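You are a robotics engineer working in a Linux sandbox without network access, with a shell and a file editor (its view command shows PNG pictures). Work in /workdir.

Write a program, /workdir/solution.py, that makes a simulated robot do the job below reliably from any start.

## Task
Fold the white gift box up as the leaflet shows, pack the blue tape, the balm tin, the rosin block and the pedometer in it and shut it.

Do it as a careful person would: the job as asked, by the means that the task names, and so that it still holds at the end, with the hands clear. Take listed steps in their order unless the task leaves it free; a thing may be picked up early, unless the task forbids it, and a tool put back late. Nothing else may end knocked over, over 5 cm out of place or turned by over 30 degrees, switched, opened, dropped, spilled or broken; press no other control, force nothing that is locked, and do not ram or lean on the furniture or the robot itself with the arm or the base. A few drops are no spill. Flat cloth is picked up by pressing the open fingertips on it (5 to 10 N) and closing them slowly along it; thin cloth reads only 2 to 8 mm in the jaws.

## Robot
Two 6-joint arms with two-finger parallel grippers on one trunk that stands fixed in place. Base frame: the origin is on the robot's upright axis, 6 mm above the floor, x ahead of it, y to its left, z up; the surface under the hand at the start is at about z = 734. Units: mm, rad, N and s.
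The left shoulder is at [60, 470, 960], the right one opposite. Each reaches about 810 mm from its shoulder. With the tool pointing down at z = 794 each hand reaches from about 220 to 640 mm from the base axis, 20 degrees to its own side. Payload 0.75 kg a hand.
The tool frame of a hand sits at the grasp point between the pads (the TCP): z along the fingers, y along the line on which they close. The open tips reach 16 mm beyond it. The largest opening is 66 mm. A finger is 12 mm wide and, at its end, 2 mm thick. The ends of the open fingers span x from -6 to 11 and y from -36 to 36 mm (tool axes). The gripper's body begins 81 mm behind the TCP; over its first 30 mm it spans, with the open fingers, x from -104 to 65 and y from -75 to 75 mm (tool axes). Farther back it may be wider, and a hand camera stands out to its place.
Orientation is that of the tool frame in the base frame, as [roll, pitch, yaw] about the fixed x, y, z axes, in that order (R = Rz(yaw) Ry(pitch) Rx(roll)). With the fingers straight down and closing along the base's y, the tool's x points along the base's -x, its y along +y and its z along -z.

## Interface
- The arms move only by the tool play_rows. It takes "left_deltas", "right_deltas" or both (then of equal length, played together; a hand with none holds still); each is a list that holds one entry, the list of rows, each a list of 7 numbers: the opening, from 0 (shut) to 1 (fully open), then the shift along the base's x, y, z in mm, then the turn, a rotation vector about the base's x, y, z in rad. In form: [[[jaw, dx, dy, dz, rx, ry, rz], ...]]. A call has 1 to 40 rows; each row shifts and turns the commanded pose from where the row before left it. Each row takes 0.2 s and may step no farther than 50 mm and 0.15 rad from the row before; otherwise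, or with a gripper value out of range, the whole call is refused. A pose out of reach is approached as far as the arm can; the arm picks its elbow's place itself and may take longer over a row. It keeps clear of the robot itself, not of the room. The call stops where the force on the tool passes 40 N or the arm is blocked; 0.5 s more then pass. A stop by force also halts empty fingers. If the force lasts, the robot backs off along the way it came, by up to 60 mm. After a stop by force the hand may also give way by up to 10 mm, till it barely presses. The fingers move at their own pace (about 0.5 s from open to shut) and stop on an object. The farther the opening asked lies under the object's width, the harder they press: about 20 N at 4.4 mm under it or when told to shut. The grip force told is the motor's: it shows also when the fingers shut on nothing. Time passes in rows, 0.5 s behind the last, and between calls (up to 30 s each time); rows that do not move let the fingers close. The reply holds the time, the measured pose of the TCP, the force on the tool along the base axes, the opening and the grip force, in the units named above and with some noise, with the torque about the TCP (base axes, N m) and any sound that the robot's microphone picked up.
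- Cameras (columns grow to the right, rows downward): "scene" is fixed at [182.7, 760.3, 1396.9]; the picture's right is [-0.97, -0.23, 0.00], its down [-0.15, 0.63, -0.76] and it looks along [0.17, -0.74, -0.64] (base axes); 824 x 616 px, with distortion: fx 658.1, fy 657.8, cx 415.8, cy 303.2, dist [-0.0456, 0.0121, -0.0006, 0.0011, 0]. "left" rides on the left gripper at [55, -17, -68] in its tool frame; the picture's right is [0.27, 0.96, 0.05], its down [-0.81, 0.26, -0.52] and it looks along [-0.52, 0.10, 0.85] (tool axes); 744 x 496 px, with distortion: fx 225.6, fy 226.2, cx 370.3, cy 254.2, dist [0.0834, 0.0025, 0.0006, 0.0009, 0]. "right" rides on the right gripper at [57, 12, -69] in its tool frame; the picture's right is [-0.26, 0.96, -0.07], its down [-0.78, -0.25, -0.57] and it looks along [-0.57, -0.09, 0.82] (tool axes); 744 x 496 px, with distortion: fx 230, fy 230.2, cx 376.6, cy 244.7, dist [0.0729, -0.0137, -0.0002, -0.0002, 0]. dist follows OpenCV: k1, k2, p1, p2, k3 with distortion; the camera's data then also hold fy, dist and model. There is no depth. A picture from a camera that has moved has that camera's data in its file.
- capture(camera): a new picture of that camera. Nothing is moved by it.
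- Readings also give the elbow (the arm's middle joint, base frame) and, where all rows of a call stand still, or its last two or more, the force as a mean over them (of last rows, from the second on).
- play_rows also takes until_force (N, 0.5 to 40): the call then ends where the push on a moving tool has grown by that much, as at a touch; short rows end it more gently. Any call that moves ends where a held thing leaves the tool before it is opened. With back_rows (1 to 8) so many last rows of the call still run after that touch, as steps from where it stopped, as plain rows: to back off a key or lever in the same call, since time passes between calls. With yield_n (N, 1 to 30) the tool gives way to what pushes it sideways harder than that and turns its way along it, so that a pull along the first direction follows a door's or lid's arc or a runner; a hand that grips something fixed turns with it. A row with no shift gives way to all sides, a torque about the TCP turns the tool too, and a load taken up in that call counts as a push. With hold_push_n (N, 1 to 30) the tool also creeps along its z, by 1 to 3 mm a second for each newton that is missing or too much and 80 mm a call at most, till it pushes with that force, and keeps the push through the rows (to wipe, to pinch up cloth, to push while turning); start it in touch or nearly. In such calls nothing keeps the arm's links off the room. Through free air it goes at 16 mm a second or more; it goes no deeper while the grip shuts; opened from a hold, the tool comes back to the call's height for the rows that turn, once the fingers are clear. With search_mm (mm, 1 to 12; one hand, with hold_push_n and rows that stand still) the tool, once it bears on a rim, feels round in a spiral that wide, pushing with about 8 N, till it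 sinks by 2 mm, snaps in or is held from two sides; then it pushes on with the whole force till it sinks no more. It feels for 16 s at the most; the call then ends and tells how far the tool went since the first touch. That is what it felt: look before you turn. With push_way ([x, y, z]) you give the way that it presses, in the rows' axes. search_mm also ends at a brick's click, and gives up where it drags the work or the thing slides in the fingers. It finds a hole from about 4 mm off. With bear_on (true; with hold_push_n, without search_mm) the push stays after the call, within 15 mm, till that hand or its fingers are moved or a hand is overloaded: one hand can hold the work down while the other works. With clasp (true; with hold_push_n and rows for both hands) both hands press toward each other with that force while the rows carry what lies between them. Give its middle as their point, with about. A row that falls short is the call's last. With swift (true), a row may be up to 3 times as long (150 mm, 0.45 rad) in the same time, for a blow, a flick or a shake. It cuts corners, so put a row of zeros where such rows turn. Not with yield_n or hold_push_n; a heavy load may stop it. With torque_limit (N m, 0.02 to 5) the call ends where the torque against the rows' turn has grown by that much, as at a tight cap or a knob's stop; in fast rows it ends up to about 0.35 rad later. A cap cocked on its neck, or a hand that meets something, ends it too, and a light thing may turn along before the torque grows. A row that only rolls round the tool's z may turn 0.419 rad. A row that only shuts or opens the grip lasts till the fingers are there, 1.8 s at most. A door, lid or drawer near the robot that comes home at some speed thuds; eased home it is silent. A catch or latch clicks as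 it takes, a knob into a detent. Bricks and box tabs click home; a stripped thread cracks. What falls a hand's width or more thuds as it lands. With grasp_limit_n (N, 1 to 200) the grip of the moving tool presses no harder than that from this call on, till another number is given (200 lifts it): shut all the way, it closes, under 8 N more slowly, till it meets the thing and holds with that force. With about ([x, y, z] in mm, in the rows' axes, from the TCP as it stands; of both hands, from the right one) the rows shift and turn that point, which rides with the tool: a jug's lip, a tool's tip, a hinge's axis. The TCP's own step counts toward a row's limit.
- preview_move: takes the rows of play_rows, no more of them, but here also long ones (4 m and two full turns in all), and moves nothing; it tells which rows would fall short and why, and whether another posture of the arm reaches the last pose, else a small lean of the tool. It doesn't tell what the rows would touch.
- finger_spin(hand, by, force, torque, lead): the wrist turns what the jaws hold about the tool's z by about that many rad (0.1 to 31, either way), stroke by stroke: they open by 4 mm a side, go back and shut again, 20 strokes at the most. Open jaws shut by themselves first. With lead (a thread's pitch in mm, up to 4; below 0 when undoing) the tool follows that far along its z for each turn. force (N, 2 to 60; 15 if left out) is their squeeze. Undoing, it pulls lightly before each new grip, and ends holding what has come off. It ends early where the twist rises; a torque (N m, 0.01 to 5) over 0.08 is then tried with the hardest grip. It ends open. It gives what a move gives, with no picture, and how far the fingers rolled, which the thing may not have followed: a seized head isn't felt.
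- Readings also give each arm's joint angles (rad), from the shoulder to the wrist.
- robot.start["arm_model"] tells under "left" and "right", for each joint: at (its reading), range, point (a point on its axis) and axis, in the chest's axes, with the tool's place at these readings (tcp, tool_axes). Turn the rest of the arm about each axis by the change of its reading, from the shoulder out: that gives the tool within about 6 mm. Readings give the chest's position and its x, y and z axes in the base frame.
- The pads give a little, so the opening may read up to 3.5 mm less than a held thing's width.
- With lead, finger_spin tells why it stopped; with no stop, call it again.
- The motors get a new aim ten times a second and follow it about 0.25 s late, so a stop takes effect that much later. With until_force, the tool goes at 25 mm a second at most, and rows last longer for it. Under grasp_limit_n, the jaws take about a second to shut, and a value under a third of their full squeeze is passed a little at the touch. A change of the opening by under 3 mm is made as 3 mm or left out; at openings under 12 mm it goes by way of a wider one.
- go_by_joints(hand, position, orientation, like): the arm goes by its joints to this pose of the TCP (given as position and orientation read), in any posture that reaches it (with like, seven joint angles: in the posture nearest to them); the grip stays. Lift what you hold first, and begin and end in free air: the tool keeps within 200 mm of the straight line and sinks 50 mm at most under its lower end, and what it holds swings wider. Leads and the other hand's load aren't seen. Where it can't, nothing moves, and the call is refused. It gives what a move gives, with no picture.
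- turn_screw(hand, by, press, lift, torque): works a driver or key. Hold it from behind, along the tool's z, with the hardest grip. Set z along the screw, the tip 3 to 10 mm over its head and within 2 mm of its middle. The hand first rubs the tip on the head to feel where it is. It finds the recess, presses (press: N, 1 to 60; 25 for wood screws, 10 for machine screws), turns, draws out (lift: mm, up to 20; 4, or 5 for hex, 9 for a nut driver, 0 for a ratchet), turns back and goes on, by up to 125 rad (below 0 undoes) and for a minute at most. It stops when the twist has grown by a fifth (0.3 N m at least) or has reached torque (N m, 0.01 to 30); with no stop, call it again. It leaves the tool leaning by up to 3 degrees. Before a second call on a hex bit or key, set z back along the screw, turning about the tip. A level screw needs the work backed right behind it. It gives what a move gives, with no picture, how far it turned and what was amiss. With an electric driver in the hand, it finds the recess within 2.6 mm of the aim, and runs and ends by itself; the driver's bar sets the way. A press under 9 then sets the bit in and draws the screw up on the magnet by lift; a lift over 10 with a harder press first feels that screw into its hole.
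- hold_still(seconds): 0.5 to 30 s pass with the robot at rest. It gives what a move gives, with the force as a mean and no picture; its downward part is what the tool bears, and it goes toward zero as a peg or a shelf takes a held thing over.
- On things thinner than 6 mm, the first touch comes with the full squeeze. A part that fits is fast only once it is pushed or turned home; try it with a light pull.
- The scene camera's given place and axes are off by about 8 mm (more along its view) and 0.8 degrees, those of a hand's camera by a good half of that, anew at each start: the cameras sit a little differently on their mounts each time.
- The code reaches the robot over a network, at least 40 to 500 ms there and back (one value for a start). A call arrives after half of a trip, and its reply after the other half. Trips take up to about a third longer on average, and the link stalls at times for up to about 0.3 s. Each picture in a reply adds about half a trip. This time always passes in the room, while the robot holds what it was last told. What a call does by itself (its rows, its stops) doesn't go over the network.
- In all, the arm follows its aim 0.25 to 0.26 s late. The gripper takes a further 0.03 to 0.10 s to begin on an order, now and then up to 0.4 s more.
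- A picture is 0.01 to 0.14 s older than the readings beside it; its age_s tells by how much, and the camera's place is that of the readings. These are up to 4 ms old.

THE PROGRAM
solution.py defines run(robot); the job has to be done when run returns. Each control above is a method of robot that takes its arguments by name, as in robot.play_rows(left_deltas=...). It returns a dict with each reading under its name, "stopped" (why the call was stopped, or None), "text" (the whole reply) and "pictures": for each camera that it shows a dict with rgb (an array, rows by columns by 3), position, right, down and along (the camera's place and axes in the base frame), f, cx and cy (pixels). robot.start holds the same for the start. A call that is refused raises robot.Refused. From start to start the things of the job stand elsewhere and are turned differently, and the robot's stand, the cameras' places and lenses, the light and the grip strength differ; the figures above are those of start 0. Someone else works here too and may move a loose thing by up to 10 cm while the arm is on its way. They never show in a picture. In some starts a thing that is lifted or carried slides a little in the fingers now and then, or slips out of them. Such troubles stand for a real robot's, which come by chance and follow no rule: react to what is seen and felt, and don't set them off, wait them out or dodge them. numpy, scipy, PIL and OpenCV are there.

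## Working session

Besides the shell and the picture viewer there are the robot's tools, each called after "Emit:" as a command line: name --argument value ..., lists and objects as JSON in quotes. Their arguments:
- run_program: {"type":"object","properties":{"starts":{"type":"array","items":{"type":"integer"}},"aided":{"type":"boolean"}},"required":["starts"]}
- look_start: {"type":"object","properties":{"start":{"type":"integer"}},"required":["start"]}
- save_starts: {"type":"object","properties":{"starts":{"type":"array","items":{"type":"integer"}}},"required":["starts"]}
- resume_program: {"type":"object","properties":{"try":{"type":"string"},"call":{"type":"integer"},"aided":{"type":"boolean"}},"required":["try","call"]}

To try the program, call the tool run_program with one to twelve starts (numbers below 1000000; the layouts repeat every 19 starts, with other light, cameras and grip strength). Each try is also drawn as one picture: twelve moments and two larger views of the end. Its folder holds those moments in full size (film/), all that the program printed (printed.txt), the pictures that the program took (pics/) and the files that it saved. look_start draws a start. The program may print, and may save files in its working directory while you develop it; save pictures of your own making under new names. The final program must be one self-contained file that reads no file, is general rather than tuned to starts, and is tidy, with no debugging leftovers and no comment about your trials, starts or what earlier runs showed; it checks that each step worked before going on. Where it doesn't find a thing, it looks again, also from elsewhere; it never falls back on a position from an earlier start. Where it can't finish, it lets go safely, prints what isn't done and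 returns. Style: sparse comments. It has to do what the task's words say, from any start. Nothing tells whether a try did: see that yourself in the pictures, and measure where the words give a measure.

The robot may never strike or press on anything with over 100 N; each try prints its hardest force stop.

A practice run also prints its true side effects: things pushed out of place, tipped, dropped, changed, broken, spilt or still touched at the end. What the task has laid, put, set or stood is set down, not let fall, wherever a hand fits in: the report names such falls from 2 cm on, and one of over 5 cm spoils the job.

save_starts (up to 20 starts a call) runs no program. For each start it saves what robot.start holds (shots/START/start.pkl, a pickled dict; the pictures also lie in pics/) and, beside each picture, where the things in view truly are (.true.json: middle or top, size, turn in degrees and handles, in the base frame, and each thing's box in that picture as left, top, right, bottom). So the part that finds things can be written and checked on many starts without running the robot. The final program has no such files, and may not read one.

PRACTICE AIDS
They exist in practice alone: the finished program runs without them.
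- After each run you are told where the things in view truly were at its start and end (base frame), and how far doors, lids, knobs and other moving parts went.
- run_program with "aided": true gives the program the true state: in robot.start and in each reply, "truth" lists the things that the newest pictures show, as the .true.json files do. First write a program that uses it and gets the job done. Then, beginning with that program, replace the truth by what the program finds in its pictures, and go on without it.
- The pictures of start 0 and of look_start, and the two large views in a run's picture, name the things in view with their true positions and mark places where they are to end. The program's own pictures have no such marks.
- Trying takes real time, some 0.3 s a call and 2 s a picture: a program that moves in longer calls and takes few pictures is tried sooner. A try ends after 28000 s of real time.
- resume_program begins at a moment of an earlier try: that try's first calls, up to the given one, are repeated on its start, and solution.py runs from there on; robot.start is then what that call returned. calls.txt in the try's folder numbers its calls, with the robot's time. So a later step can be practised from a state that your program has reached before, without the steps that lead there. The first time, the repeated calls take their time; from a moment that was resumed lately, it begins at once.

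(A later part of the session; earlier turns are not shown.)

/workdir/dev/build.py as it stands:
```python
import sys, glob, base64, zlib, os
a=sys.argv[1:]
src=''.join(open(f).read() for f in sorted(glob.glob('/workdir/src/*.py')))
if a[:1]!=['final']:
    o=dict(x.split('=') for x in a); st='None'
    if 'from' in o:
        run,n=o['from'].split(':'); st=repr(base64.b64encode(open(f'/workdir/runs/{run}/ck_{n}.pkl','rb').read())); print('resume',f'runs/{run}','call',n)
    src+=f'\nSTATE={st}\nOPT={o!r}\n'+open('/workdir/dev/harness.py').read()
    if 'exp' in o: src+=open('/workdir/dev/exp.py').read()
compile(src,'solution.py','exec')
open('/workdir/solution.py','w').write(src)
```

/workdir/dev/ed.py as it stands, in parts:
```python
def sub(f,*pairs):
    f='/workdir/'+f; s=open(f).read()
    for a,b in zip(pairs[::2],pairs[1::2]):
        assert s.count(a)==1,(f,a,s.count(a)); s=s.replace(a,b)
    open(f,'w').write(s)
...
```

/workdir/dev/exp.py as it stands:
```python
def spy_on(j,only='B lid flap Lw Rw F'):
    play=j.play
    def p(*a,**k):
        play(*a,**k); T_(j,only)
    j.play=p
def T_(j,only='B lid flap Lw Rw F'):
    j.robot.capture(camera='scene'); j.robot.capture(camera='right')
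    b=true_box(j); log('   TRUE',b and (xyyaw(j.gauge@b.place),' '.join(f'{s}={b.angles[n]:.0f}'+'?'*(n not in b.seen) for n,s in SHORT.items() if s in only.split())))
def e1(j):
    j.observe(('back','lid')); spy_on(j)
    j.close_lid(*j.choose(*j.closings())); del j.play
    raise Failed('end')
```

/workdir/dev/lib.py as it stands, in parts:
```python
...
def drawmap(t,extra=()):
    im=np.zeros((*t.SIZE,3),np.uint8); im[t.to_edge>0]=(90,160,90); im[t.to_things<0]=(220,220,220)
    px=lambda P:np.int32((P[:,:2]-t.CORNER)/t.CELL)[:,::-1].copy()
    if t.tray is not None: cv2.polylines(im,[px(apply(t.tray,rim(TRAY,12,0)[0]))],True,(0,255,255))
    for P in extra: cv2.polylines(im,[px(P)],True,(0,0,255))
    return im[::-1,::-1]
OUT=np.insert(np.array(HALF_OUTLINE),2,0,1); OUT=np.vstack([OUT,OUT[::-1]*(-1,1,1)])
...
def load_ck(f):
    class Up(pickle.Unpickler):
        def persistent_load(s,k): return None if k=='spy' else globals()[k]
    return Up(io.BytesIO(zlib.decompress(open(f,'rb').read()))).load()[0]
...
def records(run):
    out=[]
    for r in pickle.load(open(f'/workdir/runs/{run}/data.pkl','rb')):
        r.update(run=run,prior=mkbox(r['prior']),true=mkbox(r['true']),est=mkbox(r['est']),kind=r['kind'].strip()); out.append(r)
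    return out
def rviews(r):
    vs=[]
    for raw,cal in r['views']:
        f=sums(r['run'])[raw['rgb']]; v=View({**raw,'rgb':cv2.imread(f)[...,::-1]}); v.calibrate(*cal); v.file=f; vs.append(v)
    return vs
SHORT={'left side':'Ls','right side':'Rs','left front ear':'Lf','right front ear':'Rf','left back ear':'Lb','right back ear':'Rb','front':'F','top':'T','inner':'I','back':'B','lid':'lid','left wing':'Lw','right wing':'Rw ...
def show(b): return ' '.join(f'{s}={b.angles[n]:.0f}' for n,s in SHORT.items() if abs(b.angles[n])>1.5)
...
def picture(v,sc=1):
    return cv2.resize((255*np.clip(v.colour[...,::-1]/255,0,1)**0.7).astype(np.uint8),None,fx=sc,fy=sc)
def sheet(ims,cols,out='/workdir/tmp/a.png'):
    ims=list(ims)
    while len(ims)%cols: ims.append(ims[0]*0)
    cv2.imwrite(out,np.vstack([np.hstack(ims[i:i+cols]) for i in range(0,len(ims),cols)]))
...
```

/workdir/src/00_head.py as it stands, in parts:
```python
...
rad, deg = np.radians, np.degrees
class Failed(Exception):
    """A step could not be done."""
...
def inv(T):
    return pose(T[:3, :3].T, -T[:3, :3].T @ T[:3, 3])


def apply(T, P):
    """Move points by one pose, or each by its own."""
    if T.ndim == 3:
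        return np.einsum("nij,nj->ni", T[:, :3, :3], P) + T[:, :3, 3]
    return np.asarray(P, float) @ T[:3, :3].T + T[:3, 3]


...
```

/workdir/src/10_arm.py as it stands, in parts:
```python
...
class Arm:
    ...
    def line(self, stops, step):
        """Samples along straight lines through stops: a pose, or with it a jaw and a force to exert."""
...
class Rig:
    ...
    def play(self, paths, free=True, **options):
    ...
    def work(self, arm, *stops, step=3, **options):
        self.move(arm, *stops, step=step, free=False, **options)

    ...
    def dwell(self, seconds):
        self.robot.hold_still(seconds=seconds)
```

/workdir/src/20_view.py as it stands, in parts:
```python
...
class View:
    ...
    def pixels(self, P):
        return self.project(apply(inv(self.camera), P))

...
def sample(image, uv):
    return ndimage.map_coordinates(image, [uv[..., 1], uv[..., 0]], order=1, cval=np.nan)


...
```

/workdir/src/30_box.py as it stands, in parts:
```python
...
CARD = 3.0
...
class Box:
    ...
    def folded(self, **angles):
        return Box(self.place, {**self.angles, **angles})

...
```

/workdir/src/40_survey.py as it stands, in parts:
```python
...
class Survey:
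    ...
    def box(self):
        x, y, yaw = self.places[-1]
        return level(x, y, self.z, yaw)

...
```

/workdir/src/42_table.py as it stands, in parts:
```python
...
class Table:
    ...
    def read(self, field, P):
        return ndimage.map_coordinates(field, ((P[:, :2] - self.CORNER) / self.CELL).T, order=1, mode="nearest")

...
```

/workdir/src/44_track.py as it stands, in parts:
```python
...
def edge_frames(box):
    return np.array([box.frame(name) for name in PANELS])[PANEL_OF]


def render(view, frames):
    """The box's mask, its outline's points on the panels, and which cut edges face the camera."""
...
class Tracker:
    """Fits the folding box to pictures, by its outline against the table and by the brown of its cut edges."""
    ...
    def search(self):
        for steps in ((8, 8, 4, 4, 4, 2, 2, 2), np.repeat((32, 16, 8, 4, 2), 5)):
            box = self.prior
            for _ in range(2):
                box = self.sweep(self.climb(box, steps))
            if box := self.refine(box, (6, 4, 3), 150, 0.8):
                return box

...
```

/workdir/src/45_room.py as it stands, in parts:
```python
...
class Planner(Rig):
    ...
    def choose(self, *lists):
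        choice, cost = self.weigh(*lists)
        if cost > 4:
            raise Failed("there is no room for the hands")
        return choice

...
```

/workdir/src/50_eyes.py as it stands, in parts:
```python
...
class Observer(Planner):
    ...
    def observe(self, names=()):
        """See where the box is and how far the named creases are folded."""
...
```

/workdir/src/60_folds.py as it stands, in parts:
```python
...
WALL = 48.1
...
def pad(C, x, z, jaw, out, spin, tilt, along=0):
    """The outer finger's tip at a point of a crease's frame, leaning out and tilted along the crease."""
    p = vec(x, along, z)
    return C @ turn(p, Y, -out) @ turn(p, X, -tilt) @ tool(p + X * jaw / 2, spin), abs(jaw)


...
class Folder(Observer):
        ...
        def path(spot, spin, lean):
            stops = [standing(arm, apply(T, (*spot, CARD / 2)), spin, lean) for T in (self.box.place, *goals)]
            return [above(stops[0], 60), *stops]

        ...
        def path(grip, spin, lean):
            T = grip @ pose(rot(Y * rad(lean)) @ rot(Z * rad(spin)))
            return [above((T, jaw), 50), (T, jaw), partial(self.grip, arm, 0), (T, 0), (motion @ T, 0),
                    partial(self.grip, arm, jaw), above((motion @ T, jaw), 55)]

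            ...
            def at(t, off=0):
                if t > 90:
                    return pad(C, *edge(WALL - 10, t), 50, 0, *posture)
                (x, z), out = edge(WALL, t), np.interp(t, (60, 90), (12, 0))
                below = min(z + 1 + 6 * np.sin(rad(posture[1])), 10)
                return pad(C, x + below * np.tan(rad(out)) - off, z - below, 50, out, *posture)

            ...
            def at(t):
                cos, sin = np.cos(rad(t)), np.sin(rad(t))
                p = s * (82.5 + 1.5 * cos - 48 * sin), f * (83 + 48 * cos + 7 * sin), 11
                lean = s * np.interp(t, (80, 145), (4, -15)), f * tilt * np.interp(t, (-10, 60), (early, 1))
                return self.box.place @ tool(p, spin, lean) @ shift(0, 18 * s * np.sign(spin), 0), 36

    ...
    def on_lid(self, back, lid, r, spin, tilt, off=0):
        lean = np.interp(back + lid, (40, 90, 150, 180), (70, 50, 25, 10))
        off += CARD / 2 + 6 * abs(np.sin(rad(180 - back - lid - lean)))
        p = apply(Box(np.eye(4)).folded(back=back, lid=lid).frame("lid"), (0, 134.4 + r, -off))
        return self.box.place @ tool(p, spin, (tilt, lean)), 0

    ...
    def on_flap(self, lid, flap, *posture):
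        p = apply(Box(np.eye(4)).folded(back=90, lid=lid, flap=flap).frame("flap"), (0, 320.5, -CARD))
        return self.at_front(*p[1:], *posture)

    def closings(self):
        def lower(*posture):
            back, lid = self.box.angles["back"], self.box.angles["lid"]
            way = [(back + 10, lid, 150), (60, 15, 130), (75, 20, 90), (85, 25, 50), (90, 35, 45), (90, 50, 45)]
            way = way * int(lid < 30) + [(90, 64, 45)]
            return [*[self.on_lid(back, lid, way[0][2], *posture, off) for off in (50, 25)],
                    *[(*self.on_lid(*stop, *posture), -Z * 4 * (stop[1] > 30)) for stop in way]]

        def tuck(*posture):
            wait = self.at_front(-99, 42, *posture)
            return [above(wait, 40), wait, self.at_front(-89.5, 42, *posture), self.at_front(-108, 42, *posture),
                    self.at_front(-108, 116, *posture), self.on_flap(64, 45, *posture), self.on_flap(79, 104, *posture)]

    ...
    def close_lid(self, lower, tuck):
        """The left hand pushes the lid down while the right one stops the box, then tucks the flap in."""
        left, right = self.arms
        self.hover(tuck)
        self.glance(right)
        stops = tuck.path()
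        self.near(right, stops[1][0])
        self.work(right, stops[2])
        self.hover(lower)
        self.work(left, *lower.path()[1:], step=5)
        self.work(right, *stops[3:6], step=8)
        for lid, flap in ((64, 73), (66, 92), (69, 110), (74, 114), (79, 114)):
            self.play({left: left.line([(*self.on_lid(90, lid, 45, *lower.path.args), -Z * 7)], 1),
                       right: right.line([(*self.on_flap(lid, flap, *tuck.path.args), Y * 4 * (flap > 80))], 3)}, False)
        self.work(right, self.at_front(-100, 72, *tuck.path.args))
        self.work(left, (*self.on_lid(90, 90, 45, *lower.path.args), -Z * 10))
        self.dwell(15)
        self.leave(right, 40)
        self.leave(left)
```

Emit:
resume_program --try "runs/062_start0" --call 660 --aided true

```text
start 0: the program ran to its end; ended at 1909 s after 56 calls; force stops 0; side effects: lifter box lid is still touched; picture: runs/063_start0/film.png
truly, at the start (base frame, mm): white gift box middle [390.0, 57.0, 735.0], turned -14.0 degrees; blue tape middle [272.0, -260.0, 748.0], turned 16.0 degrees; white gift box inside top [391.0, 58.0, 737.0], turned -14.0 degrees; balm tin middle [288.0, -204.0, 748.0], turned -5.0 degrees; rosin block middle [359.0, -218.0, 748.0], turned 115.0 degrees; pedometer middle [374.0, -292.0, 747.0], turned 23.0 degrees; white gift box left front ear middle [261.0, -28.0, 735.0], turned to -0.0 degrees (shut 90.0, open 0.0); white gift box front wall middle [364.0, -51.0, 735.0], turned to -0.0 degrees (shut 90.0, open 0.0); white gift box left side middle [288.0, 81.0, 735.0], turned to 0.0 degrees (shut 90.0, open 0.0); white gift box wall top middle [358.0, -78.0, 735.0], turned to -0.0 degrees (shut 90.0, open 0.0); white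 gift box inner wall middle [352.0, -104.0, 735.0], turned to 0.0 degrees (shut 90.0, open 0.0); gift goods tray middle [313.0, -247.0, 739.0], turned -92.0 degrees; white gift box right front ear middle [467.0, -77.0, 735.0], turned to -0.0 degrees (shut 90.0, open 0.0); white gift box left back ear middle [314.0, 188.0, 735.0], turned to 0.0 degrees (shut 90.0, open 0.0); white gift box right side middle [493.0, 32.0, 735.0], turned to 0.0 degrees (shut 90.0, open 0.0); white gift box back wall middle [416.0, 164.0, 735.0], turned to -0.0 degrees (shut 90.0, open 0.0)
truly, at the end (base frame, mm): white gift box middle [391.0, 0.0, 735.0], turned 20.0 degrees; blue tape middle [433.0, -19.0, 747.0], turned -146.0 degrees; white gift box inside top [390.0, 2.0, 737.0], turned 20.0 degrees; balm tin middle [344.0, 22.0, 747.0], turned 154.0 degrees; rosin block middle [412.0, 46.0, 747.0], turned -71.0 degrees; pedometer middle [367.0, -43.0, 746.0], turned -71.0 degrees; white gift box lid middle [375.0, 43.0, 842.0], turned to 58.1 degrees (shut 90.0, open 0.0); white gift box wall top middle [419.0, -78.0, 783.0], turned to 91.7 degrees (shut 90.0, open 0.0); white gift box right lid wing middle [454.0, 55.0, 832.0], turned to 88.1 degrees (shut 90.0, open 0.0); white gift box left lid wing middle [308.0, 2.0, 832.0], turned to 88.8 degrees (shut 90.0, open 0.0); white gift box lid flap middle [400.0, -26.0, 901.0], turned to 55.2 degrees (shut 90.0, open 0.0); white gift box front wall middle [420.0, -82.0, 759.0], turned to 89.4 degrees (shut 90.0, open 0.0); white gift box inner wall middle [418.0, -75.0, 759.0], turned to 87.4 degrees (shut 90.0, open 0.0); white gift box back wall middle [359.0, 88.0, 758.0], turned to 73.6 degrees (shut 90.0, open 0.0); white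 gift box left front ear middle [370.0, -96.0, 759.0], turned to 89.6 degrees (shut 90.0, open 0.0); white gift box right back ear middle [414.0, 97.0, 759.0], turned to 90.2 degrees (shut 90.0, open 0.0)
truly, parts that move: white gift box left front ear turns from 90 (shut) to 0 (open) degrees: -0 at the start, -0 to 89.6 on the way, 89.6 at the end; white gift box front wall turns from 90 (shut) to 0 (open) degrees: -0 at the start, -0 to 89.5 on the way, 89.4 at the end; white gift box left side turns from 90 (shut) to 0 (open) degrees: 0 at the start, 0 to 90.4 on the way, 90.1 at the end; white gift box wall top turns from 90 (shut) to 0 (open) degrees: -0 at the start, -0 to 94.9 on the way, 91.7 at the end; white gift box inner wall turns from 90 (shut) to 0 (open) degrees: 0 at the start, 0 to 87.4 on the way, 87.4 at the end; white gift box right front ear turns from 90 (shut) to 0 (open) degrees: -0 at the start, -0 to 89.6 on the way, 89.6 at the end; white gift box left back ear turns from 90 (shut) to 0 (open) degrees: 0 at the start, 0 to 96.5 on the way, 96.5 at the end; white gift box right side turns from 90 (shut) to 0 (open) degrees: 0 at the start, 0 to 89.8 on the way, 89.7 at the end
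closi FAIL #716 e1:2044 Failed('end')
```

```bash
cd /workdir && cat runs/063_start0/log.txt | cut -c1-170; ls runs/063_start0/pics | grep png | tr '\n' ' '
```

```text
#665 see (381,2,19) Ls=90 Rs=91 Lf=90 Rf=90 Lb=84 Rb=95 F=89 T=92 I=87 B=27 lid=10 Lw=89 Rw=88 flap=73 | err [ 1.3 -0.5] 0.4  q 689 730
#665 ===== closings cost 1.13 | l j2 0.04 room 25 [0,15] | r j1 0.37 room 58 [0,0,48] | apart 109
#668    TRUE ('381,2,19', 'F=89 B=40? lid=10? Lw=89? Rw=88 flap=73')
#669   glance (381,2,19) Ls=90 Rs=90 Lf=90 Rf=90 Lb=85 Rb=96 F=89 T=92 I=87 B=26 lid=10 Lw=89 Rw=88 flap=73 | err [0.2 0.8] 0.4  q 120 131
#670         r(0,-100,41.7)e(0,-1,-0)w0F(0,2,-0)15
#672    TRUE ('381,2,19', 'F=89 B=40? lid=10? Lw=89? Rw=88? flap=73')
#673         r(0,-90,42.2)e(0,-1,0)w0F(0,2,-0)13
#675    TRUE ('381,2,19', 'F=89 B=40? lid=10? Lw=89? Rw=88? flap=73')
#676         r(0,-90,42.2)e(0,-0,0)w0F(0,2,-0)13
#677         r(0,-90,42.2)e(0,-0,0)w0F(0,2,-0)13
#679    TRUE ('381,2,19', 'F=89 B=40? lid=10 Lw=89 Rw=88 flap=73')
#680         l(1,142,161.1)e(1,95,92)w0F(-126,-294,-274)12 r(0,-90,42.2)e(0,-0,0)w0F(0,2,-0)13
#681         l(1,49,66.0)e(1,2,-3)w0F(-1,-2,-3)12 r(1,-90,42.2)e(1,-0,0)w0F(0,2,-0)12
#683    TRUE ('381,1,19', 'F=89 B=90 lid=66 Lw=89 Rw=88 flap=73')
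#684         l(1,48,65.9)e(1,2,-3)w0F(-1,-2,-2)8 r(0,-83,114.6)e(0,-1,-0)w0F(1,1,-0)14
#686    TRUE ('381,1,19', 'F=89 B=90 lid=66 Lw=89 Rw=88 flap=73')
#687         l(-1,51,62.3)e(-1,4,-7)w0F(-1,-1,-3)8 r(0,-78,104.6)e(0,-1,0)w0F(1,2,-0)14
#689    TRUE ('381,1,19', 'F=89 B=90 lid=70 Lw=89 Rw=88 flap=73')
#690         l(-1,50,60.6)e(-1,4,-7)w0F(-0,-2,-3)18 r(1,-71,95.9)e(1,3,2)w0F(-0,1,0)15
#692    TRUE ('381,1,19', 'F=89 B=90 lid=73 Lw=89? Rw=88 flap=73')
#693         l(-0,49,58.5)e(-0,4,-7)w0F(-1,-0,-2)17 r(1,-66,85.9)e(1,3,3)w0F(-1,0,0)14
#695    TRUE ('381,1,19', 'F=89 B=90 lid=76 Lw=89? Rw=88 flap=73')
#696         l(-0,49,55.1)e(-0,5,-7)w0F(-1,0,-2)19 r(-1,-67,71.2)e(-1,3,2)w0F(1,0,-0)15
#698    TRUE ('381,1,19', 'F=89 B=91 lid=82 Lw=89? Rw=88 flap=64')
#699         l(0,47,53.0)e(0,4,-5)w0F(-1,-3,-5)18 r(2,-68,60.5)e(2,3,5)w0F(-1,-0,-1)16
#701    TRUE ('381,1,19', 'F=89 B=91 lid=86 Lw=89? Rw=88 flap=42')
#702         l(0,47,53.0)e(0,4,-5)w0F(-1,-3,-5)19 r(0,-100,71.5)e(0,0,-1)w0F(-1,-2,0)19
#704    TRUE ('381,0,19', 'F=89 B=91 lid=85 Lw=89 Rw=88 flap=42')
#705         l(1,44,52.1)e(1,2,2)w0F(-0,-2,-12)26 r(0,-100,71.5)e(0,0,-1)w0F(-1,-2,0)19
#707    TRUE ('383,-2,19', 'F=89 B=91 lid=86 Lw=89 Rw=88 flap=40')
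#709         l(1,43,51.9)e(1,1,2)w0F(-1,-2,-12)21 r(0,-101,111.0)e(0,-1,-1)w0F(1,2,-0)8
#711    TRUE ('383,-2,19', 'F=89 B=91 lid=86 Lw=89 Rw=88 flap=36')
#713         l(2,42,106.9)e(2,1,-3)w0F(-1,1,3)10
#715    TRUE ('384,-3,19', 'F=89 B=74 lid=58 Lw=89 Rw=88 flap=55')
#716 >> FAIL #716 e1:2044 Failed('end')
725_right.png 728_left.png 729_right.png 730_scene.png 732_scene.png 733_right.png 734_right.png 736_scene.png 737_right.png 739_scene.png 740_right.png 743_scene.png 744_right.png 747_scene.png 748_right.png 750_scene.png 751_right.png 753_scene.png 754_right.png 756_scene.png 757_right.png 759_scene.png 760_right.png 762_scene.png 763_right.png 765_scene.png 766_right.png 768_scene.png 769_right.png 771_scene.png 772_right.png 775_scene.png 776_right.png 779_scene.png 780_right.png 
```

```bash
cd /workdir && dev/p <<'E'
sub('60_folds.py','(0, 320.5, -CARD)','(0, 322.5, -CARD)',
'self.on_flap(64, 45, *posture), self.on_flap(79, 104, *posture)]','self.on_flap(64, 35, *posture), self.on_flap(79, 104, *posture)]',
'''        self.work(right, *stops[3:6], step=8)
        for lid, flap in ((64, 73), (66, 92), (69, 110), (74, 114), (79, 114)):
            self.play({left: left.line([(*self.on_lid(90, lid, 45, *lower.path.args), -Z * 7)], 1),
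                       right: right.line([(*self.on_flap(lid, flap, *tuck.path.args), Y * 4 * (flap > 80))], 3)}, False)
''','''        _, y, z = apply(inv(self.box.place), left.at[:3, 3]) - (0, 86.6, WALL)
        lid = deg(np.arctan2(-y, z)) + 2
        self.work(right, *stops[3:5], self.on_flap(lid, 35, *tuck.path.args), step=8)
        self.work(right, *[(*self.on_flap(lid, flap, *tuck.path.args), Y * 4 * (flap > 80)) for flap in (55, 73, 92, 114)])
        for lid in np.linspace(lid, 79, 4)[1:]:
            self.play({left: left.line([(*self.on_lid(90, lid, 45, *lower.path.args), -Z * 5)], 1),
                       right: right.line([(*self.on_flap(lid, 114, *tuck.path.args), Y * 4)], 3)}, False)
''')
E
cat >> dev/exp.py <<'E'
def e2(j):
    j.observe(('back','lid')); spy_on(j)
    j.close_lid(*j.choose(*j.closings())); del j.play
    j.box = j.box.folded(back=88, lid=91, flap=90)
    j.observe(('back','lid')); j.dwell(30); T_(j); j.dwell(30); T_(j)
    raise Failed('end')
E
python3 dev/build.py truth=1 from=062_start0:660 exp=e2
```

```text
resume runs/062_start0 call 660Traceback (most recent call last):
  File "<stdin>", line 2, in <module>
  File "/workdir/dev/ed.py", line 2, in sub
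    f='/workdir/'+f; s=open(f).read()
                       ~~~~^^^
FileNotFoundError: [Errno 2] No such file or directory: '/workdir/60_folds.py'
```

Emit:
resume_program --try "runs/062_start0" --call 660 --aided true

```text
start 0: the program ran to its end; ended at 1989 s after 70 calls; force stops 0; side effects: none; picture: runs/064_start0/film.png
truly, at the start (base frame, mm): white gift box middle [390.0, 57.0, 735.0], turned -14.0 degrees; blue tape middle [272.0, -260.0, 748.0], turned 16.0 degrees; white gift box inside top [391.0, 58.0, 737.0], turned -14.0 degrees; balm tin middle [288.0, -204.0, 748.0], turned -5.0 degrees; rosin block middle [359.0, -218.0, 748.0], turned 115.0 degrees; pedometer middle [374.0, -292.0, 747.0], turned 23.0 degrees; white gift box left front ear middle [261.0, -28.0, 735.0], turned to -0.0 degrees (shut 90.0, open 0.0); white gift box front wall middle [364.0, -51.0, 735.0], turned to -0.0 degrees (shut 90.0, open 0.0); white gift box left side middle [288.0, 81.0, 735.0], turned to 0.0 degrees (shut 90.0, open 0.0); white gift box wall top middle [358.0, -78.0, 735.0], turned to -0.0 degrees (shut 90.0, open 0.0); white gift box inner wall middle [352.0, -104.0, 735.0], turned to 0.0 degrees (shut 90.0, open 0.0); gift goods tray middle [313.0, -247.0, 739.0], turned -92.0 degrees; white gift box right front ear middle [467.0, -77.0, 735.0], turned to -0.0 degrees (shut 90.0, open 0.0); white gift box left back ear middle [314.0, 188.0, 735.0], turned to 0.0 degrees (shut 90.0, open 0.0); white gift box right side middle [493.0, 32.0, 735.0], turned to 0.0 degrees (shut 90.0, open 0.0); white gift box back wall middle [416.0, 164.0, 735.0], turned to -0.0 degrees (shut 90.0, open 0.0)
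truly, at the end (base frame, mm): white gift box middle [391.0, -1.0, 735.0], turned 20.0 degrees; blue tape middle [433.0, -20.0, 747.0], turned -146.0 degrees; white gift box inside top [391.0, 0.0, 737.0], turned 20.0 degrees; balm tin middle [344.0, 22.0, 747.0], turned 154.0 degrees; rosin block middle [412.0, 45.0, 747.0], turned -71.0 degrees; pedometer middle [367.0, -44.0, 746.0], turned -71.0 degrees; white gift box lid flap middle [374.0, 47.0, 937.0], turned to 53.9 degrees (shut 90.0, open 0.0); white gift box lid middle [360.0, 86.0, 852.0], turned to 53.2 degrees (shut 90.0, open 0.0); white gift box right lid wing middle [439.0, 95.0, 850.0], turned to 88.1 degrees (shut 90.0, open 0.0); white gift box left lid wing middle [293.0, 42.0, 850.0], turned to 88.8 degrees (shut 90.0, open 0.0); white gift box wall top middle [419.0, -80.0, 783.0], turned to 91.7 degrees (shut 90.0, open 0.0); white gift box left front ear middle [370.0, -97.0, 759.0], turned to 89.6 degrees (shut 90.0, open 0.0); white gift box front wall middle [420.0, -83.0, 759.0], turned to 89.4 degrees (shut 90.0, open 0.0); white gift box inner wall middle [418.0, -76.0, 759.0], turned to 87.4 degrees (shut 90.0, open 0.0); white gift box left side middle [314.0, -29.0, 759.0], turned to 90.1 degrees (shut 90.0, open 0.0); white gift box right back ear middle [414.0, 96.0, 759.0], turned to 88.9 degrees (shut 90.0, open 0.0)
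truly, parts that move: white gift box left front ear turns from 90 (shut) to 0 (open) degrees: -0 at the start, -0 to 89.6 on the way, 89.6 at the end; white gift box front wall turns from 90 (shut) to 0 (open) degrees: -0 at the start, -0 to 89.4 on the way, 89.4 at the end; white gift box left side turns from 90 (shut) to 0 (open) degrees: 0 at the start, 0 to 90.3 on the way, 90.1 at the end; white gift box wall top turns from 90 (shut) to 0 (open) degrees: -0 at the start, -0 to 91.8 on the way, 91.7 at the end; white gift box inner wall turns from 90 (shut) to 0 (open) degrees: 0 at the start, 0 to 87.4 on the way, 87.4 at the end; white gift box right front ear turns from 90 (shut) to 0 (open) degrees: -0 at the start, -0 to 89.6 on the way, 89.6 at the end; white gift box left back ear turns from 90 (shut) to 0 (open) degrees: 0 at the start, 0 to 98 on the way, 88.6 at the end; white gift box right side turns from 90 (shut) to 0 (open) degrees: 0 at the start, 0 to 89.7 on the way, 89.7 at the end
closi FAIL #730 e2:2050 Failed('end')
```

```bash
cd /workdir && cat runs/064_start0/log.txt | cut -c1-170 | tail -n +12
```

```text
#680         r(1,-90,41.4)e(1,-1,-1)w0F(-0,0,0)11
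#682    TRUE ('381,2,19', 'F=89 B=40? lid=10 Lw=89 Rw=88 flap=73')
#683         l(1,141,159.9)e(1,94,91)w0F(-128,-285,-271)12 r(1,-90,41.4)e(1,-1,-1)w0F(-0,0,0)11
#684         l(1,48,65.9)e(1,1,-3)w0F(-1,0,-1)17 r(1,-90,41.3)e(1,-1,-1)w0F(-0,0,0)11
#686    TRUE ('381,1,19', 'F=89 B=90 lid=66 Lw=89 Rw=88 flap=73')
#687         l(0,48,65.8)e(0,1,-3)w0F(-1,-0,-1)16 r(0,-83,115.4)e(0,-1,1)w0F(1,3,-1)16
#689    TRUE ('381,1,19', 'F=89 B=90 lid=66 Lw=89 Rw=88 flap=73')
#690         l(-1,50,62.4)e(-1,3,-7)w0F(0,1,-2)8 r(1,-79,104.3)e(1,-1,-0)w0F(1,3,-1)14
#692    TRUE ('381,1,19', 'F=89 B=90 lid=70 Lw=89 Rw=88 flap=73')
#693         l(-1,50,60.5)e(-1,4,-7)w0F(0,1,-2)17 r(1,-72,96.2)e(1,2,2)w0F(1,2,-1)15
#695    TRUE ('381,1,19', 'F=89 B=90 lid=73 Lw=89? Rw=88 flap=73')
#696         l(-1,49,58.2)e(-1,4,-7)w0F(-1,-1,-2)18 r(1,-67,85.9)e(1,2,3)w0F(1,2,-1)14
#698    TRUE ('381,1,19', 'F=89 B=90 lid=77 Lw=89? Rw=88 flap=73')
#699         l(-1,48,55.2)e(-1,4,-7)w0F(1,1,-2)18 r(0,-67,71.5)e(0,3,2)w0F(1,-1,-0)13
#701    TRUE ('381,1,19', 'F=89 B=91 lid=82 Lw=89? Rw=88 flap=64')
#702         l(-0,46,53.1)e(-0,3,-5)w0F(0,-2,-5)9 r(3,-68,61.4)e(3,3,6)w0F(-1,-0,-2)12
#704    TRUE ('382,-1,19', 'F=89 B=91 lid=85 Lw=89 Rw=88 flap=45')
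#705         l(-0,45,53.1)e(-0,2,-5)w0F(0,-1,-4)9 r(-0,-100,71.1)e(-0,0,-1)w0F(0,-0,1)18
#707    TRUE ('382,-1,19', 'F=89 B=91 lid=85 Lw=89 Rw=88 flap=44')
#708         l(-0,44,51.9)e(-0,2,2)w0F(0,-1,-12)28 r(-0,-100,71.1)e(-0,0,-1)w0F(0,-0,1)18
#710    TRUE ('383,-1,19', 'F=89 B=91 lid=86 Lw=89? Rw=88 flap=38')
#712         l(0,43,51.6)e(0,2,1)w0F(-0,-2,-12)21 r(0,-101,110.8)e(0,-1,-1)w0F(1,0,-0)9
#714    TRUE ('383,-2,19', 'F=89 B=91 lid=86 Lw=89 Rw=88 flap=35')
#716         l(1,41,106.8)e(1,-1,-4)w0F(-0,-1,1)9
#718    TRUE ('383,-3,19', 'F=89 B=74 lid=58 Lw=89 Rw=88 flap=54')
#724 see (384,-5,19) Ls=90 Rs=91 Lf=90 Rf=89 Lb=85 Rb=89 F=89 T=92 I=87 B=53 lid=53 Lw=89 Rw=88 flap=54 | err [ 2.4 -0.2] 0.3 Rb+7 flap+36 q 623 721
#727    TRUE ('384,-5,19', 'F=89 B=74? lid=53 Lw=89 Rw=88 flap=54')
#730    TRUE ('384,-5,19', 'F=89 B=74? lid=53 Lw=89 Rw=88 flap=54')
#730 >> FAIL #730 e2:2050 Failed('end')
```

```bash
cd /workdir && cat dev/ed.py && dev/p <<'E'
sub('src/60_folds.py','(0, 320.5, -CARD)','(0, 322.5, -CARD)',
'self.on_flap(64, 45, *posture), self.on_flap(79, 104, *posture)]','self.on_flap(64, 35, *posture), self.on_flap(79, 104, *posture)]',
'''        self.work(right, *stops[3:6], step=8)
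        for lid, flap in ((64, 73), (66, 92), (69, 110), (74, 114), (79, 114)):
            self.play({left: left.line([(*self.on_lid(90, lid, 45, *lower.path.args), -Z * 7)], 1),
                       right: right.line([(*self.on_flap(lid, flap, *tuck.path.args), Y * 4 * (flap > 80))], 3)}, False)
''','''        _, y, z = apply(inv(self.box.place), left.at[:3, 3]) - (0, 86.6, WALL)
        lid = deg(np.arctan2(-y, z)) + 2
        self.work(right, *stops[3:5], self.on_flap(lid, 35, *tuck.path.args), step=8)
        self.work(right, *[(*self.on_flap(lid, flap, *tuck.path.args), Y * 4 * (flap > 80)) for flap in (55, 73, 92, 114)])
        for lid in np.linspace(lid, 79, 4)[1:]:
            self.play({left: left.line([(*self.on_lid(90, lid, 45, *lower.path.args), -Z * 5)], 1),
                       right: right.line([(*self.on_flap(lid, 114, *tuck.path.args), Y * 4)], 3)}, False)
''')
E
python3 dev/build.py truth=1 from=062_start0:660 exp=e2
```

```text
def sub(f,*pairs):
    f='/workdir/'+f; s=open(f).read()
    for a,b in zip(pairs[::2],pairs[1::2]):
        assert s.count(a)==1,(f,a,s.count(a)); s=s.replace(a,b)
    open(f,'w').write(s)
import re
def setdef(f,code):
    """replace (or append) the def/method that code starts with"""
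    f='/workdir/'+f; s=open(f).read(); code=code.strip('\n')
    ind=re.match(r' *',code).group()
    for part in re.split(r'\n+(?=%sdef )'%ind,code):
        name=re.match(r' *def (\w+)',part).group(1); sep='\n\n' if ind else '\n\n\n'
        m=re.search(r'^%sdef %s\(.*?(?=^ {0,%d}\S|\Z)'%(ind,name,len(ind)),s,re.S|re.M)
        s=s[:m.start()]+part+sep+s[m.end():] if m else s.rstrip('\n')+sep+part+'\n\n'
    open(f,'w').write(s)
def deldef(f,*names):
    f='/workdir/'+f; s=open(f).read()
    for name in names:
        ind=re.search(r'^( *)def %s\('%name,s,re.M).group(1)
        m=re.search(r'^%sdef %s\(.*?(?=^ {0,%d}\S|\Z)'%(ind,name,len(ind)),s,re.S|re.M); s=s[:m.start()]+s[m.end():]
    open(f,'w').write(s)
resume runs/062_start0 call 660
```

Emit:
resume_program --try "runs/062_start0" --call 660 --aided true

```text
start 0: the program ran to its end; ended at 1987 s after 66 calls; force stops 0; side effects: none; picture: runs/065_start0/film.png
truly, at the start (base frame, mm): white gift box middle [390.0, 57.0, 735.0], turned -14.0 degrees; blue tape middle [272.0, -260.0, 748.0], turned 16.0 degrees; white gift box inside top [391.0, 58.0, 737.0], turned -14.0 degrees; balm tin middle [288.0, -204.0, 748.0], turned -5.0 degrees; rosin block middle [359.0, -218.0, 748.0], turned 115.0 degrees; pedometer middle [374.0, -292.0, 747.0], turned 23.0 degrees; white gift box left front ear middle [261.0, -28.0, 735.0], turned to -0.0 degrees (shut 90.0, open 0.0); white gift box front wall middle [364.0, -51.0, 735.0], turned to -0.0 degrees (shut 90.0, open 0.0); white gift box left side middle [288.0, 81.0, 735.0], turned to 0.0 degrees (shut 90.0, open 0.0); white gift box wall top middle [358.0, -78.0, 735.0], turned to -0.0 degrees (shut 90.0, open 0.0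); white gift box inner wall middle [352.0, -104.0, 735.0], turned to 0.0 degrees (shut 90.0, open 0.0); gift goods tray middle [313.0, -247.0, 739.0], turned -92.0 degrees; white gift box right front ear middle [467.0, -77.0, 735.0], turned to -0.0 degrees (shut 90.0, open 0.0); white gift box left back ear middle [314.0, 188.0, 735.0], turned to 0.0 degrees (shut 90.0, open 0.0); white gift box right side middle [493.0, 32.0, 735.0], turned to 0.0 degrees (shut 90.0, open 0.0); white gift box back wall middle [416.0, 164.0, 735.0], turned to -0.0 degrees (shut 90.0, open 0.0)
truly, at the end (base frame, mm): white gift box middle [389.0, 4.0, 735.0], turned 20.0 degrees; white gift box inside top [388.0, 5.0, 737.0], turned 20.0 degrees; white gift box wall top middle [417.0, -75.0, 783.0], turned to 91.7 degrees (shut 90.0, open 0.0); white gift box left front ear middle [368.0, -93.0, 759.0], turned to 89.6 degrees (shut 90.0, open 0.0); white gift box front wall middle [418.0, -78.0, 759.0], turned to 89.4 degrees (shut 90.0, open 0.0); white gift box inner wall middle [416.0, -71.0, 759.0], turned to 87.4 degrees (shut 90.0, open 0.0); white gift box lid flap middle [414.0, -67.0, 758.0], turned to 86.1 degrees (shut 90.0, open 0.0); white gift box lid middle [386.0, 10.0, 780.0], turned to 93.7 degrees (shut 90.0, open 0.0); white gift box left lid wing middle [315.0, -19.0, 762.0], turned to 88.8 degrees (shut 90.0, open 0.0); white gift box left side middle [312.0, -24.0, 759.0], turned to 90.1 degrees (shut 90.0, open 0.0); white gift box right back ear middle [413.0, 98.0, 759.0], turned to 94.6 degrees (shut 90.0, open 0.0); white gift box back wall middle [359.0, 86.0, 759.0], turned to 88.1 degrees (shut 90.0, open 0.0); gift goods tray middle [313.0, -247.0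, 739.0], turned -92.0 degrees; white gift box right lid wing middle [460.0, 34.0, 762.0], turned to 88.1 degrees (shut 90.0, open 0.0); white gift box right side middle [465.0, 31.0, 759.0], turned to 89.7 degrees (shut 90.0, open 0.0); gift box leaflet middle [690.0, 104.0, 866.0], turned -92.0 degrees
truly, parts that move: white gift box left front ear turns from 90 (shut) to 0 (open) degrees: -0 at the start, -0 to 89.6 on the way, 89.6 at the end; white gift box front wall turns from 90 (shut) to 0 (open) degrees: -0 at the start, -0 to 89.4 on the way, 89.4 at the end; white gift box left side turns from 90 (shut) to 0 (open) degrees: 0 at the start, 0 to 90.3 on the way, 90.1 at the end; white gift box wall top turns from 90 (shut) to 0 (open) degrees: -0 at the start, -0 to 91.8 on the way, 91.7 at the end; white gift box inner wall turns from 90 (shut) to 0 (open) degrees: 0 at the start, 0 to 87.4 on the way, 87.4 at the end; white gift box right front ear turns from 90 (shut) to 0 (open) degrees: -0 at the start, -0 to 89.6 on the way, 89.6 at the end; white gift box left back ear turns from 90 (shut) to 0 (open) degrees: 0 at the start, 0 to 90.1 on the way, 89.5 at the end; white gift box right side turns from 90 (shut) to 0 (open) degrees: 0 at the start, 0 to 89.7 on the way, 89.7 at the end
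closi FAIL #726 e2:2053 Failed('end')
```

```bash
cd /workdir && cat runs/065_start0/log.txt | cut -c1-170 | tail -n +14
```

```text
#683         l(1,142,160.5)e(1,95,91)w0F(-127,-291,-273)12 r(1,-91,41.7)e(1,-1,-0)w0F(1,2,-0)14
#684         l(1,49,66.9)e(1,2,-2)w0F(-2,-3,-3)17 r(1,-91,41.7)e(1,-1,-0)w0F(1,2,-0)14
#686    TRUE ('382,0,19', 'F=89 B=91 lid=64 Lw=89 Rw=88 flap=73')
#687         l(1,49,66.7)e(1,2,-2)w0F(-3,-3,-3)16 r(1,-87,113.8)e(1,-0,-0)w0F(1,1,-0)16
#689    TRUE ('382,0,19', 'F=89 B=90 lid=64 Lw=89 Rw=88 flap=73')
#690         l(1,49,65.6)e(1,2,-4)w0F(-3,-3,-2)17 r(3,-67,92.4)e(3,-2,2)w0F(2,7,-2)16
#692    TRUE ('381,0,19', 'F=89 B=90 lid=67 Lw=89? Rw=88 flap=108')
#693         l(1,47,63.2)e(1,3,-1)w0F(-2,-2,-4)20 r(2,-69,79.6)e(2,-1,1)w0F(2,6,-1)7
#695    TRUE ('381,0,19', 'F=89 B=90 lid=70 Lw=89? Rw=88 flap=113')
#696         l(1,46,60.0)e(1,2,-2)w0F(-0,-2,-5)21 r(2,-71,66.8)e(2,-1,0)w0F(2,6,-2)5
#698    TRUE ('381,0,19', 'F=89 B=90 lid=74 Lw=89? Rw=88 flap=114')
#699         l(1,45,56.9)e(1,2,-1)w0F(-2,-3,-5)21 r(2,-72,54.6)e(2,-1,1)w0F(2,5,-1)14
#701    TRUE ('381,0,19', 'F=89 B=90 lid=79 Lw=89 Rw=88 flap=115')
#702         l(1,46,55.1)e(1,3,-3)w0F(-2,-3,-4)16 r(0,-100,71.1)e(0,-0,-1)w0F(0,-1,0)18
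#704    TRUE ('381,0,19', 'F=89 B=90 lid=83 Lw=89 Rw=88 flap=94')
#705         l(1,44,48.4)e(1,3,-2)w0F(-2,-2,-9)20 r(0,-100,71.5)e(0,-0,-1)w0F(-0,-1,-0)19
#707    TRUE ('381,0,19', 'F=89 B=91 lid=92 Lw=89? Rw=88 flap=88')
#709         l(1,44,48.4)e(1,2,-2)w0F(-2,-2,-9)20 r(0,-101,111.5)e(0,-1,-1)w0F(-0,0,0)9
#711    TRUE ('381,0,19', 'F=89 B=90 lid=92 Lw=89 Rw=88 flap=88?')
#713         l(2,42,108.3)e(2,0,-2)w0F(-1,-1,1)10
#715    TRUE ('382,0,19', 'F=89 B=88 lid=94 Lw=89? Rw=88 flap=86')
#720 see (381,0,19) Ls=90 Rs=90 Lf=90 Rf=89 Lb=90 Rb=95 F=89 T=92 I=87 B=88 lid=94 Lw=89 Rw=88 flap=86 | err [ 1.8 -0.2] 0.1 Lb-5 lid-3 flap+4 q 754 795
#723    TRUE ('382,0,19', 'F=89 B=88 lid=94 Lw=89 Rw=88 flap=86')
#726    TRUE ('382,0,19', 'F=89 B=88 lid=94 Lw=89 Rw=88 flap=86')
#726 >> FAIL #726 e2:2053 Failed('end')
```

```bash
cd /workdir && ls runs/065_start0/film | tail -4; cat dev/trk.py dev/trv.py tmp/crop.py; python3 dev/trk.py see 8 062_start0:574
```

```text
08_1884s.png
09_1908s.png
10_1954s.png
11_1987s.png
exec(open('/workdir/dev/lib.py').read())
import sys,time
kind=sys.argv[1]; tol=float(sys.argv[2]); E=[]
for run in sys.argv[3:]:
    run,*only=run.split(':'); tab=load_ck(glob.glob(f'/workdir/runs/{run}/ck_*')[0]).table
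    for r in records(run):
        if r['kind']!=kind or (only and str(r['n']) not in only): continue
        vs=rviews(r); t0=time.process_time(); T=Tracker(vs,tab,r['prior'],r['names']); e=T.search() if kind=='see' else T.follow(); t0=time.process_time()-t0; tb=r['true'] or r['est']
        if not e or not tb: print(run,r['n'],'LOST',getattr(T,'q','')); continue
        d=np.r_[apply(inv(tb.place),e.place[:3,3])[:2],deg(heading(e.place)-heading(tb.place))]; E.append(np.r_[d,t0])
        a=' '.join(f'{s}{tb.angles[n]:.0f}{e.angles[n]-tb.angles[n]:+.0f}' for n,s in SHORT.items() if abs(e.angles[n]-tb.angles[n])>tol*2 and s not in 'TI' and kind=='see')
        if a or abs(d*(1,1,3)).max()>tol or only: print(run[9:],r['n'],d,a,*getattr(T,'q',''))
        if only:
            for v in vs:
                im=picture(v,1.5); wire(im,v,tb,(0,0,255),1.5); wire(im,v,e,(255,0,0),1.5); globals().setdefault('ims',[]).append(im[:500,150:966])
print(len(E),'mean',np.mean(E,0),'sd',np.std(E,0))
if 'ims' in globals(): sheet(ims,2)
exec(open('/workdir/dev/lib.py').read().replace("exec(''.join(open(f).read() for","exec(''.join(open(f).read().replace('found &= shows & (best > 1)','found &= shows & (best > 1); view.dbg=getattr(view,\"dbg\",{}); view.dbg[cut]=(uv,shows,found,at); view.mask=mask') for"))
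import sys
ims=[]
for run in sys.argv[2:]:
    run,*only=run.split(':'); tab=load_ck(glob.glob(f'/workdir/runs/{run}/ck_*')[0]).table
    for r in records(run):
        if str(r['n']) not in only: continue
        vs=rviews(r); T=Tracker(vs,tab,r['prior'],r['names']); e=T.search() if r['kind']=='see' else T.follow(); print(r['n'],e and show(e),'| true',r['true'] and show(r['true']),*T.q)
        for v in vs:
            im=picture(v)
            for cut,(uv,shows,found,at) in v.dbg.items():
                for p,f,a in zip(uv[shows],found[shows],at[shows]): cv2.circle(im,np.int32(p.round()),1,((0,0,255),(255,0,255))[cut] if not f or abs(a)>1.5 else ((255,0,0),(0,200,0))[cut],-1)
            ims.append(im[:400,50:700])
sheet(ims,int(sys.argv[1]))
import cv2, numpy as np, sys
out=sys.argv[1]; cols=int(sys.argv[2]); sc=float(sys.argv[3]); x0,y0,x1,y1=map(int,sys.argv[4].split(',')); fs=sys.argv[5:]
o=[]
for f in fs:
    c=cv2.resize(cv2.imread(f)[y0:y1,x0:x1],None,fx=sc,fy=sc,interpolation=cv2.INTER_CUBIC if sc>1 else cv2.INTER_AREA)
    c=(255*(c/255.)**0.7).astype(np.uint8)
    cv2.putText(c,f.split('/')[-1][:-4],(3,15),0,0.5,(0,0,255),1); o.append(c)
while len(o)%cols: o.append(o[0]*0)
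cv2.imwrite(out,np.vstack([np.hstack(o[i:i+cols]) for i in range(0,len(o),cols)]))
0 574 [ 1.7 -0.6  0.4] flap73-72 654 722
1 mean [ 1.7 -0.6  0.4  1. ] sd [0. 0. 0. 0.]
```

View /workdir/tmp/a.png

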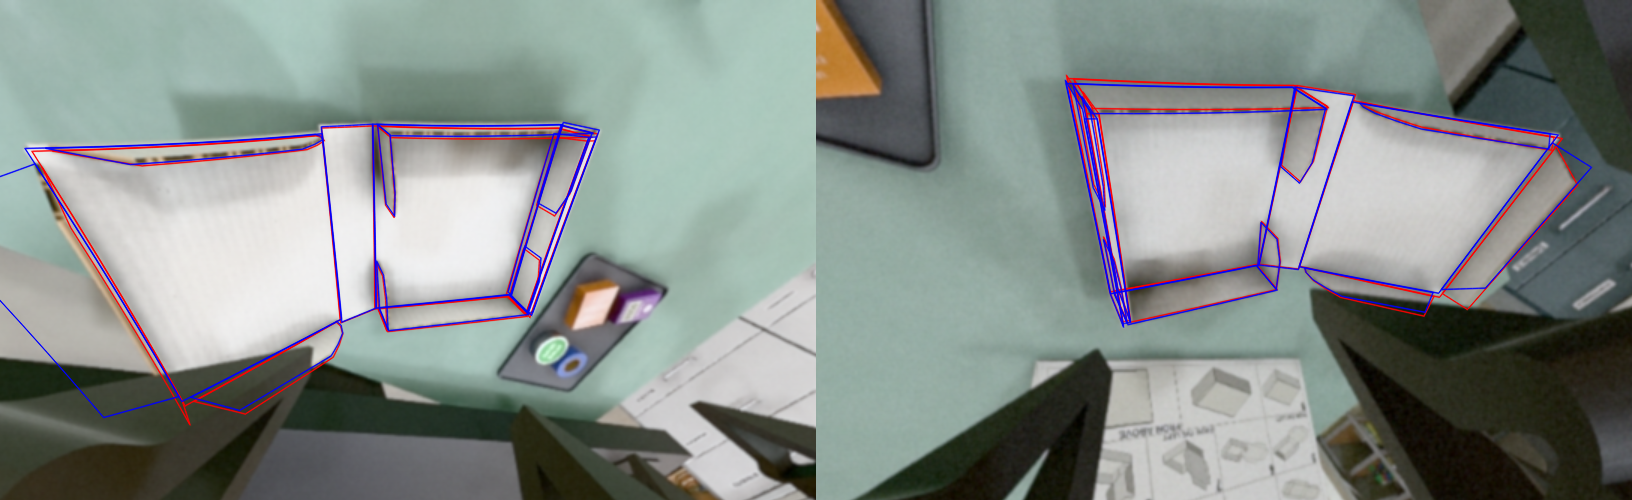

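```bash
cd /workdir && cat > tmp/s1.py <<'E'
exec(open('/workdir/dev/lib.py').read())
import sys
run,n=sys.argv[1].split(':'); name={v:k for k,v in SHORT.items()}[sys.argv[2]]
tab=load_ck(glob.glob(f'/workdir/runs/{run}/ck_*')[0]).table
r=[r for r in records(run) if r['n']==int(n)][0]; vs=rviews(r); T=Tracker(vs,tab,r['prior'],r['names']); e=T.search()
print('prior',show(r['prior']),'\nest',show(e),'\ntrue',r['true'] and show(r['true']))
ts=range(-12,112,6); print(np.array(ts))
for v in vs:
    a=[];b=[]
    for t in ts:
        fr=edge_frames(e.folded(**{name:t})); mask,_,brown=render(v,fr); uv=v.pixels(apply(fr[brown],EDGES[0][brown])); uv=uv[np.unique(np.round(uv/2)@(1,1j),return_index=True)[1]]
        a.append((v.card*mask).sum()); b.append(15*np.nansum(sample(v.lines,uv)))
    print(np.int32(a-max(a))); print(np.int32(b-max(b)))
sheet([x for v in vs for x in (picture(v),np.uint8(np.dstack([v.card*100+120,v.card*100+120,np.maximum(v.card*100+120,v.lines*255)*0+255*v.lines])))],2)
E
python3 tmp/s1.py 062_start0:574 flap
```

```text
prior Ls=90 Rs=90 Lf=90 Rf=90 Lb=88 Rb=97 F=89 T=92 I=87 B=24 lid=8 Lw=89 Rw=89 flap=72 
est Ls=90 Rs=90 Lf=90 Rf=90 Lb=87 Rb=97 F=89 T=92 I=87 B=28 lid=8 Lw=90 Rw=89 
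true Ls=90 Rs=90 Lf=90 Rf=90 Lb=87 Rb=97 F=89 T=92 I=87 B=28 lid=11 Lw=89 Rw=88 flap=73
[-12  -6   0   6  12  18  24  30  36  42  48  54  60  66  72  78  84  90  96 102 108]
[ -370  -172  -104   -15     0   -53  -161  -342  -519  -725  -890 -1003 -1079 -1085 -1025  -999 -1000 -1000 -1000 -1000  -998]
[-311 -311 -311 -311 -311 -311 -310 -311 -311 -311 -311 -311 -310 -305  -51    0 -248 -276 -289 -293 -297]
[ -402  -362  -252  -418  -529  -632  -662  -678  -662  -624  -540  -438  -266   -40     0  -128  -269  -599  -961 -1352 -1733]
[-287 -287 -287 -287 -287 -287 -287 -287 -287 -287 -287 -268 -274 -225    0   -2 -242 -269 -264 -256 -249]
```

View /workdir/tmp/a.png

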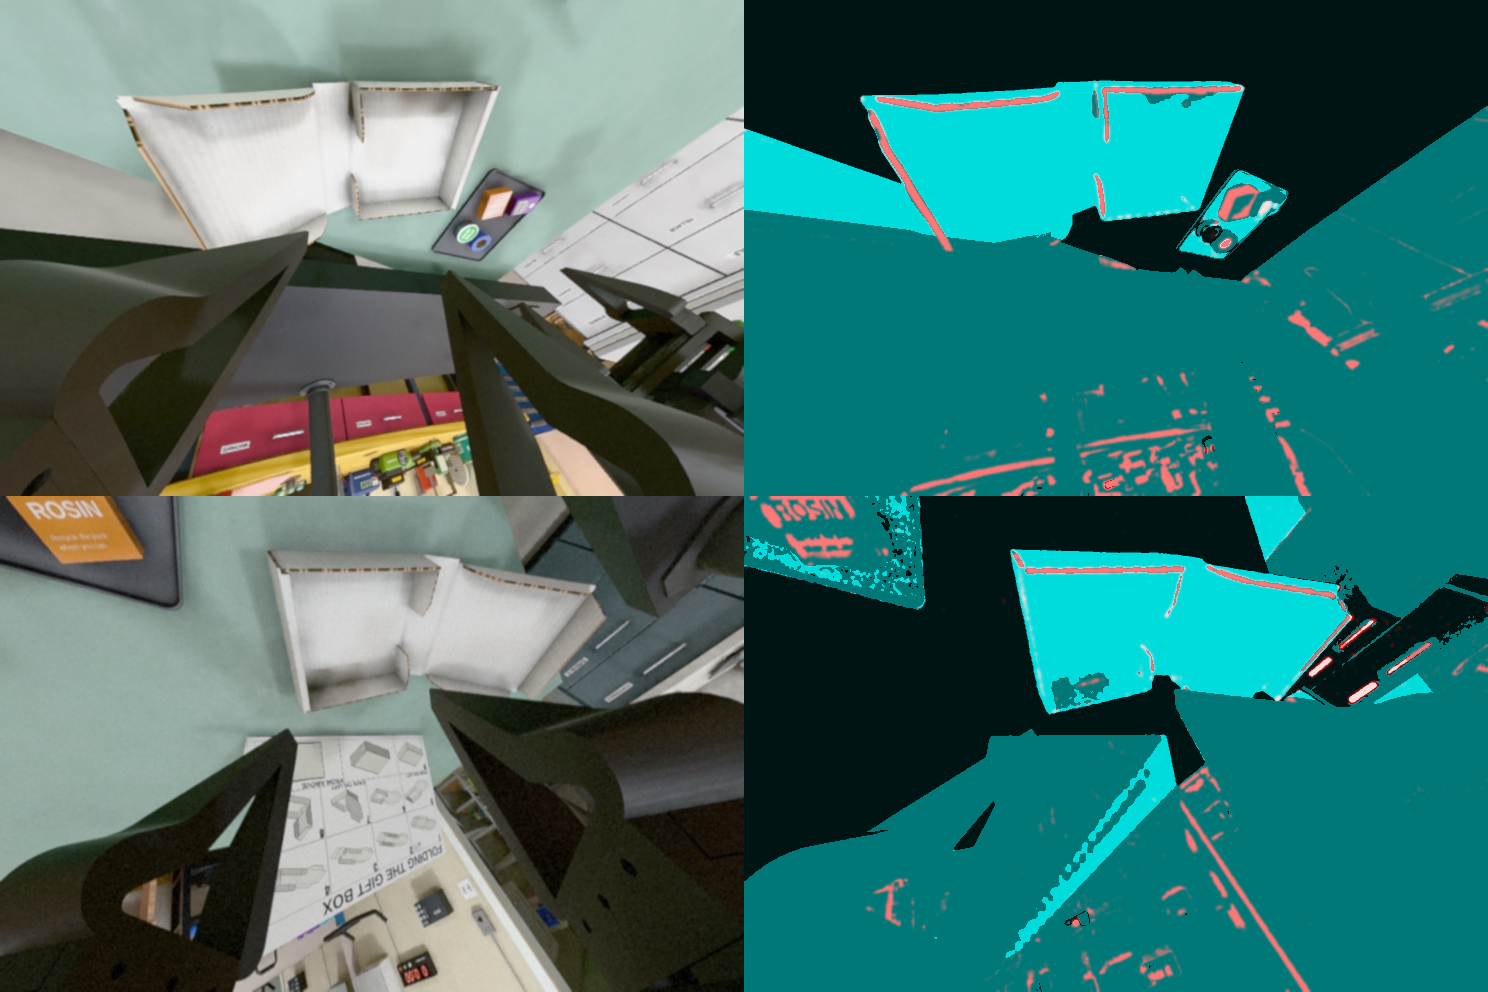

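```bash
cd /workdir && cat > tmp/s2.py <<'E'
exec(open('/workdir/dev/lib.py').read())
import sys
ims=[]
for run in sys.argv[1:]:
    j=load_ck(sorted(glob.glob(f'/workdir/runs/{run}/ck_*'))[0]); ims.append(np.pad(drawmap(j.table,[apply(j.box.place,OUT)]),((2,2),(2,2),(0,0)),constant_values=255))
sheet(ims,3)
E
python3 tmp/s2.py 061_start0 061_start13 061_start14 061_start18 061_start5 061_start6
```

```text
(no output)
```

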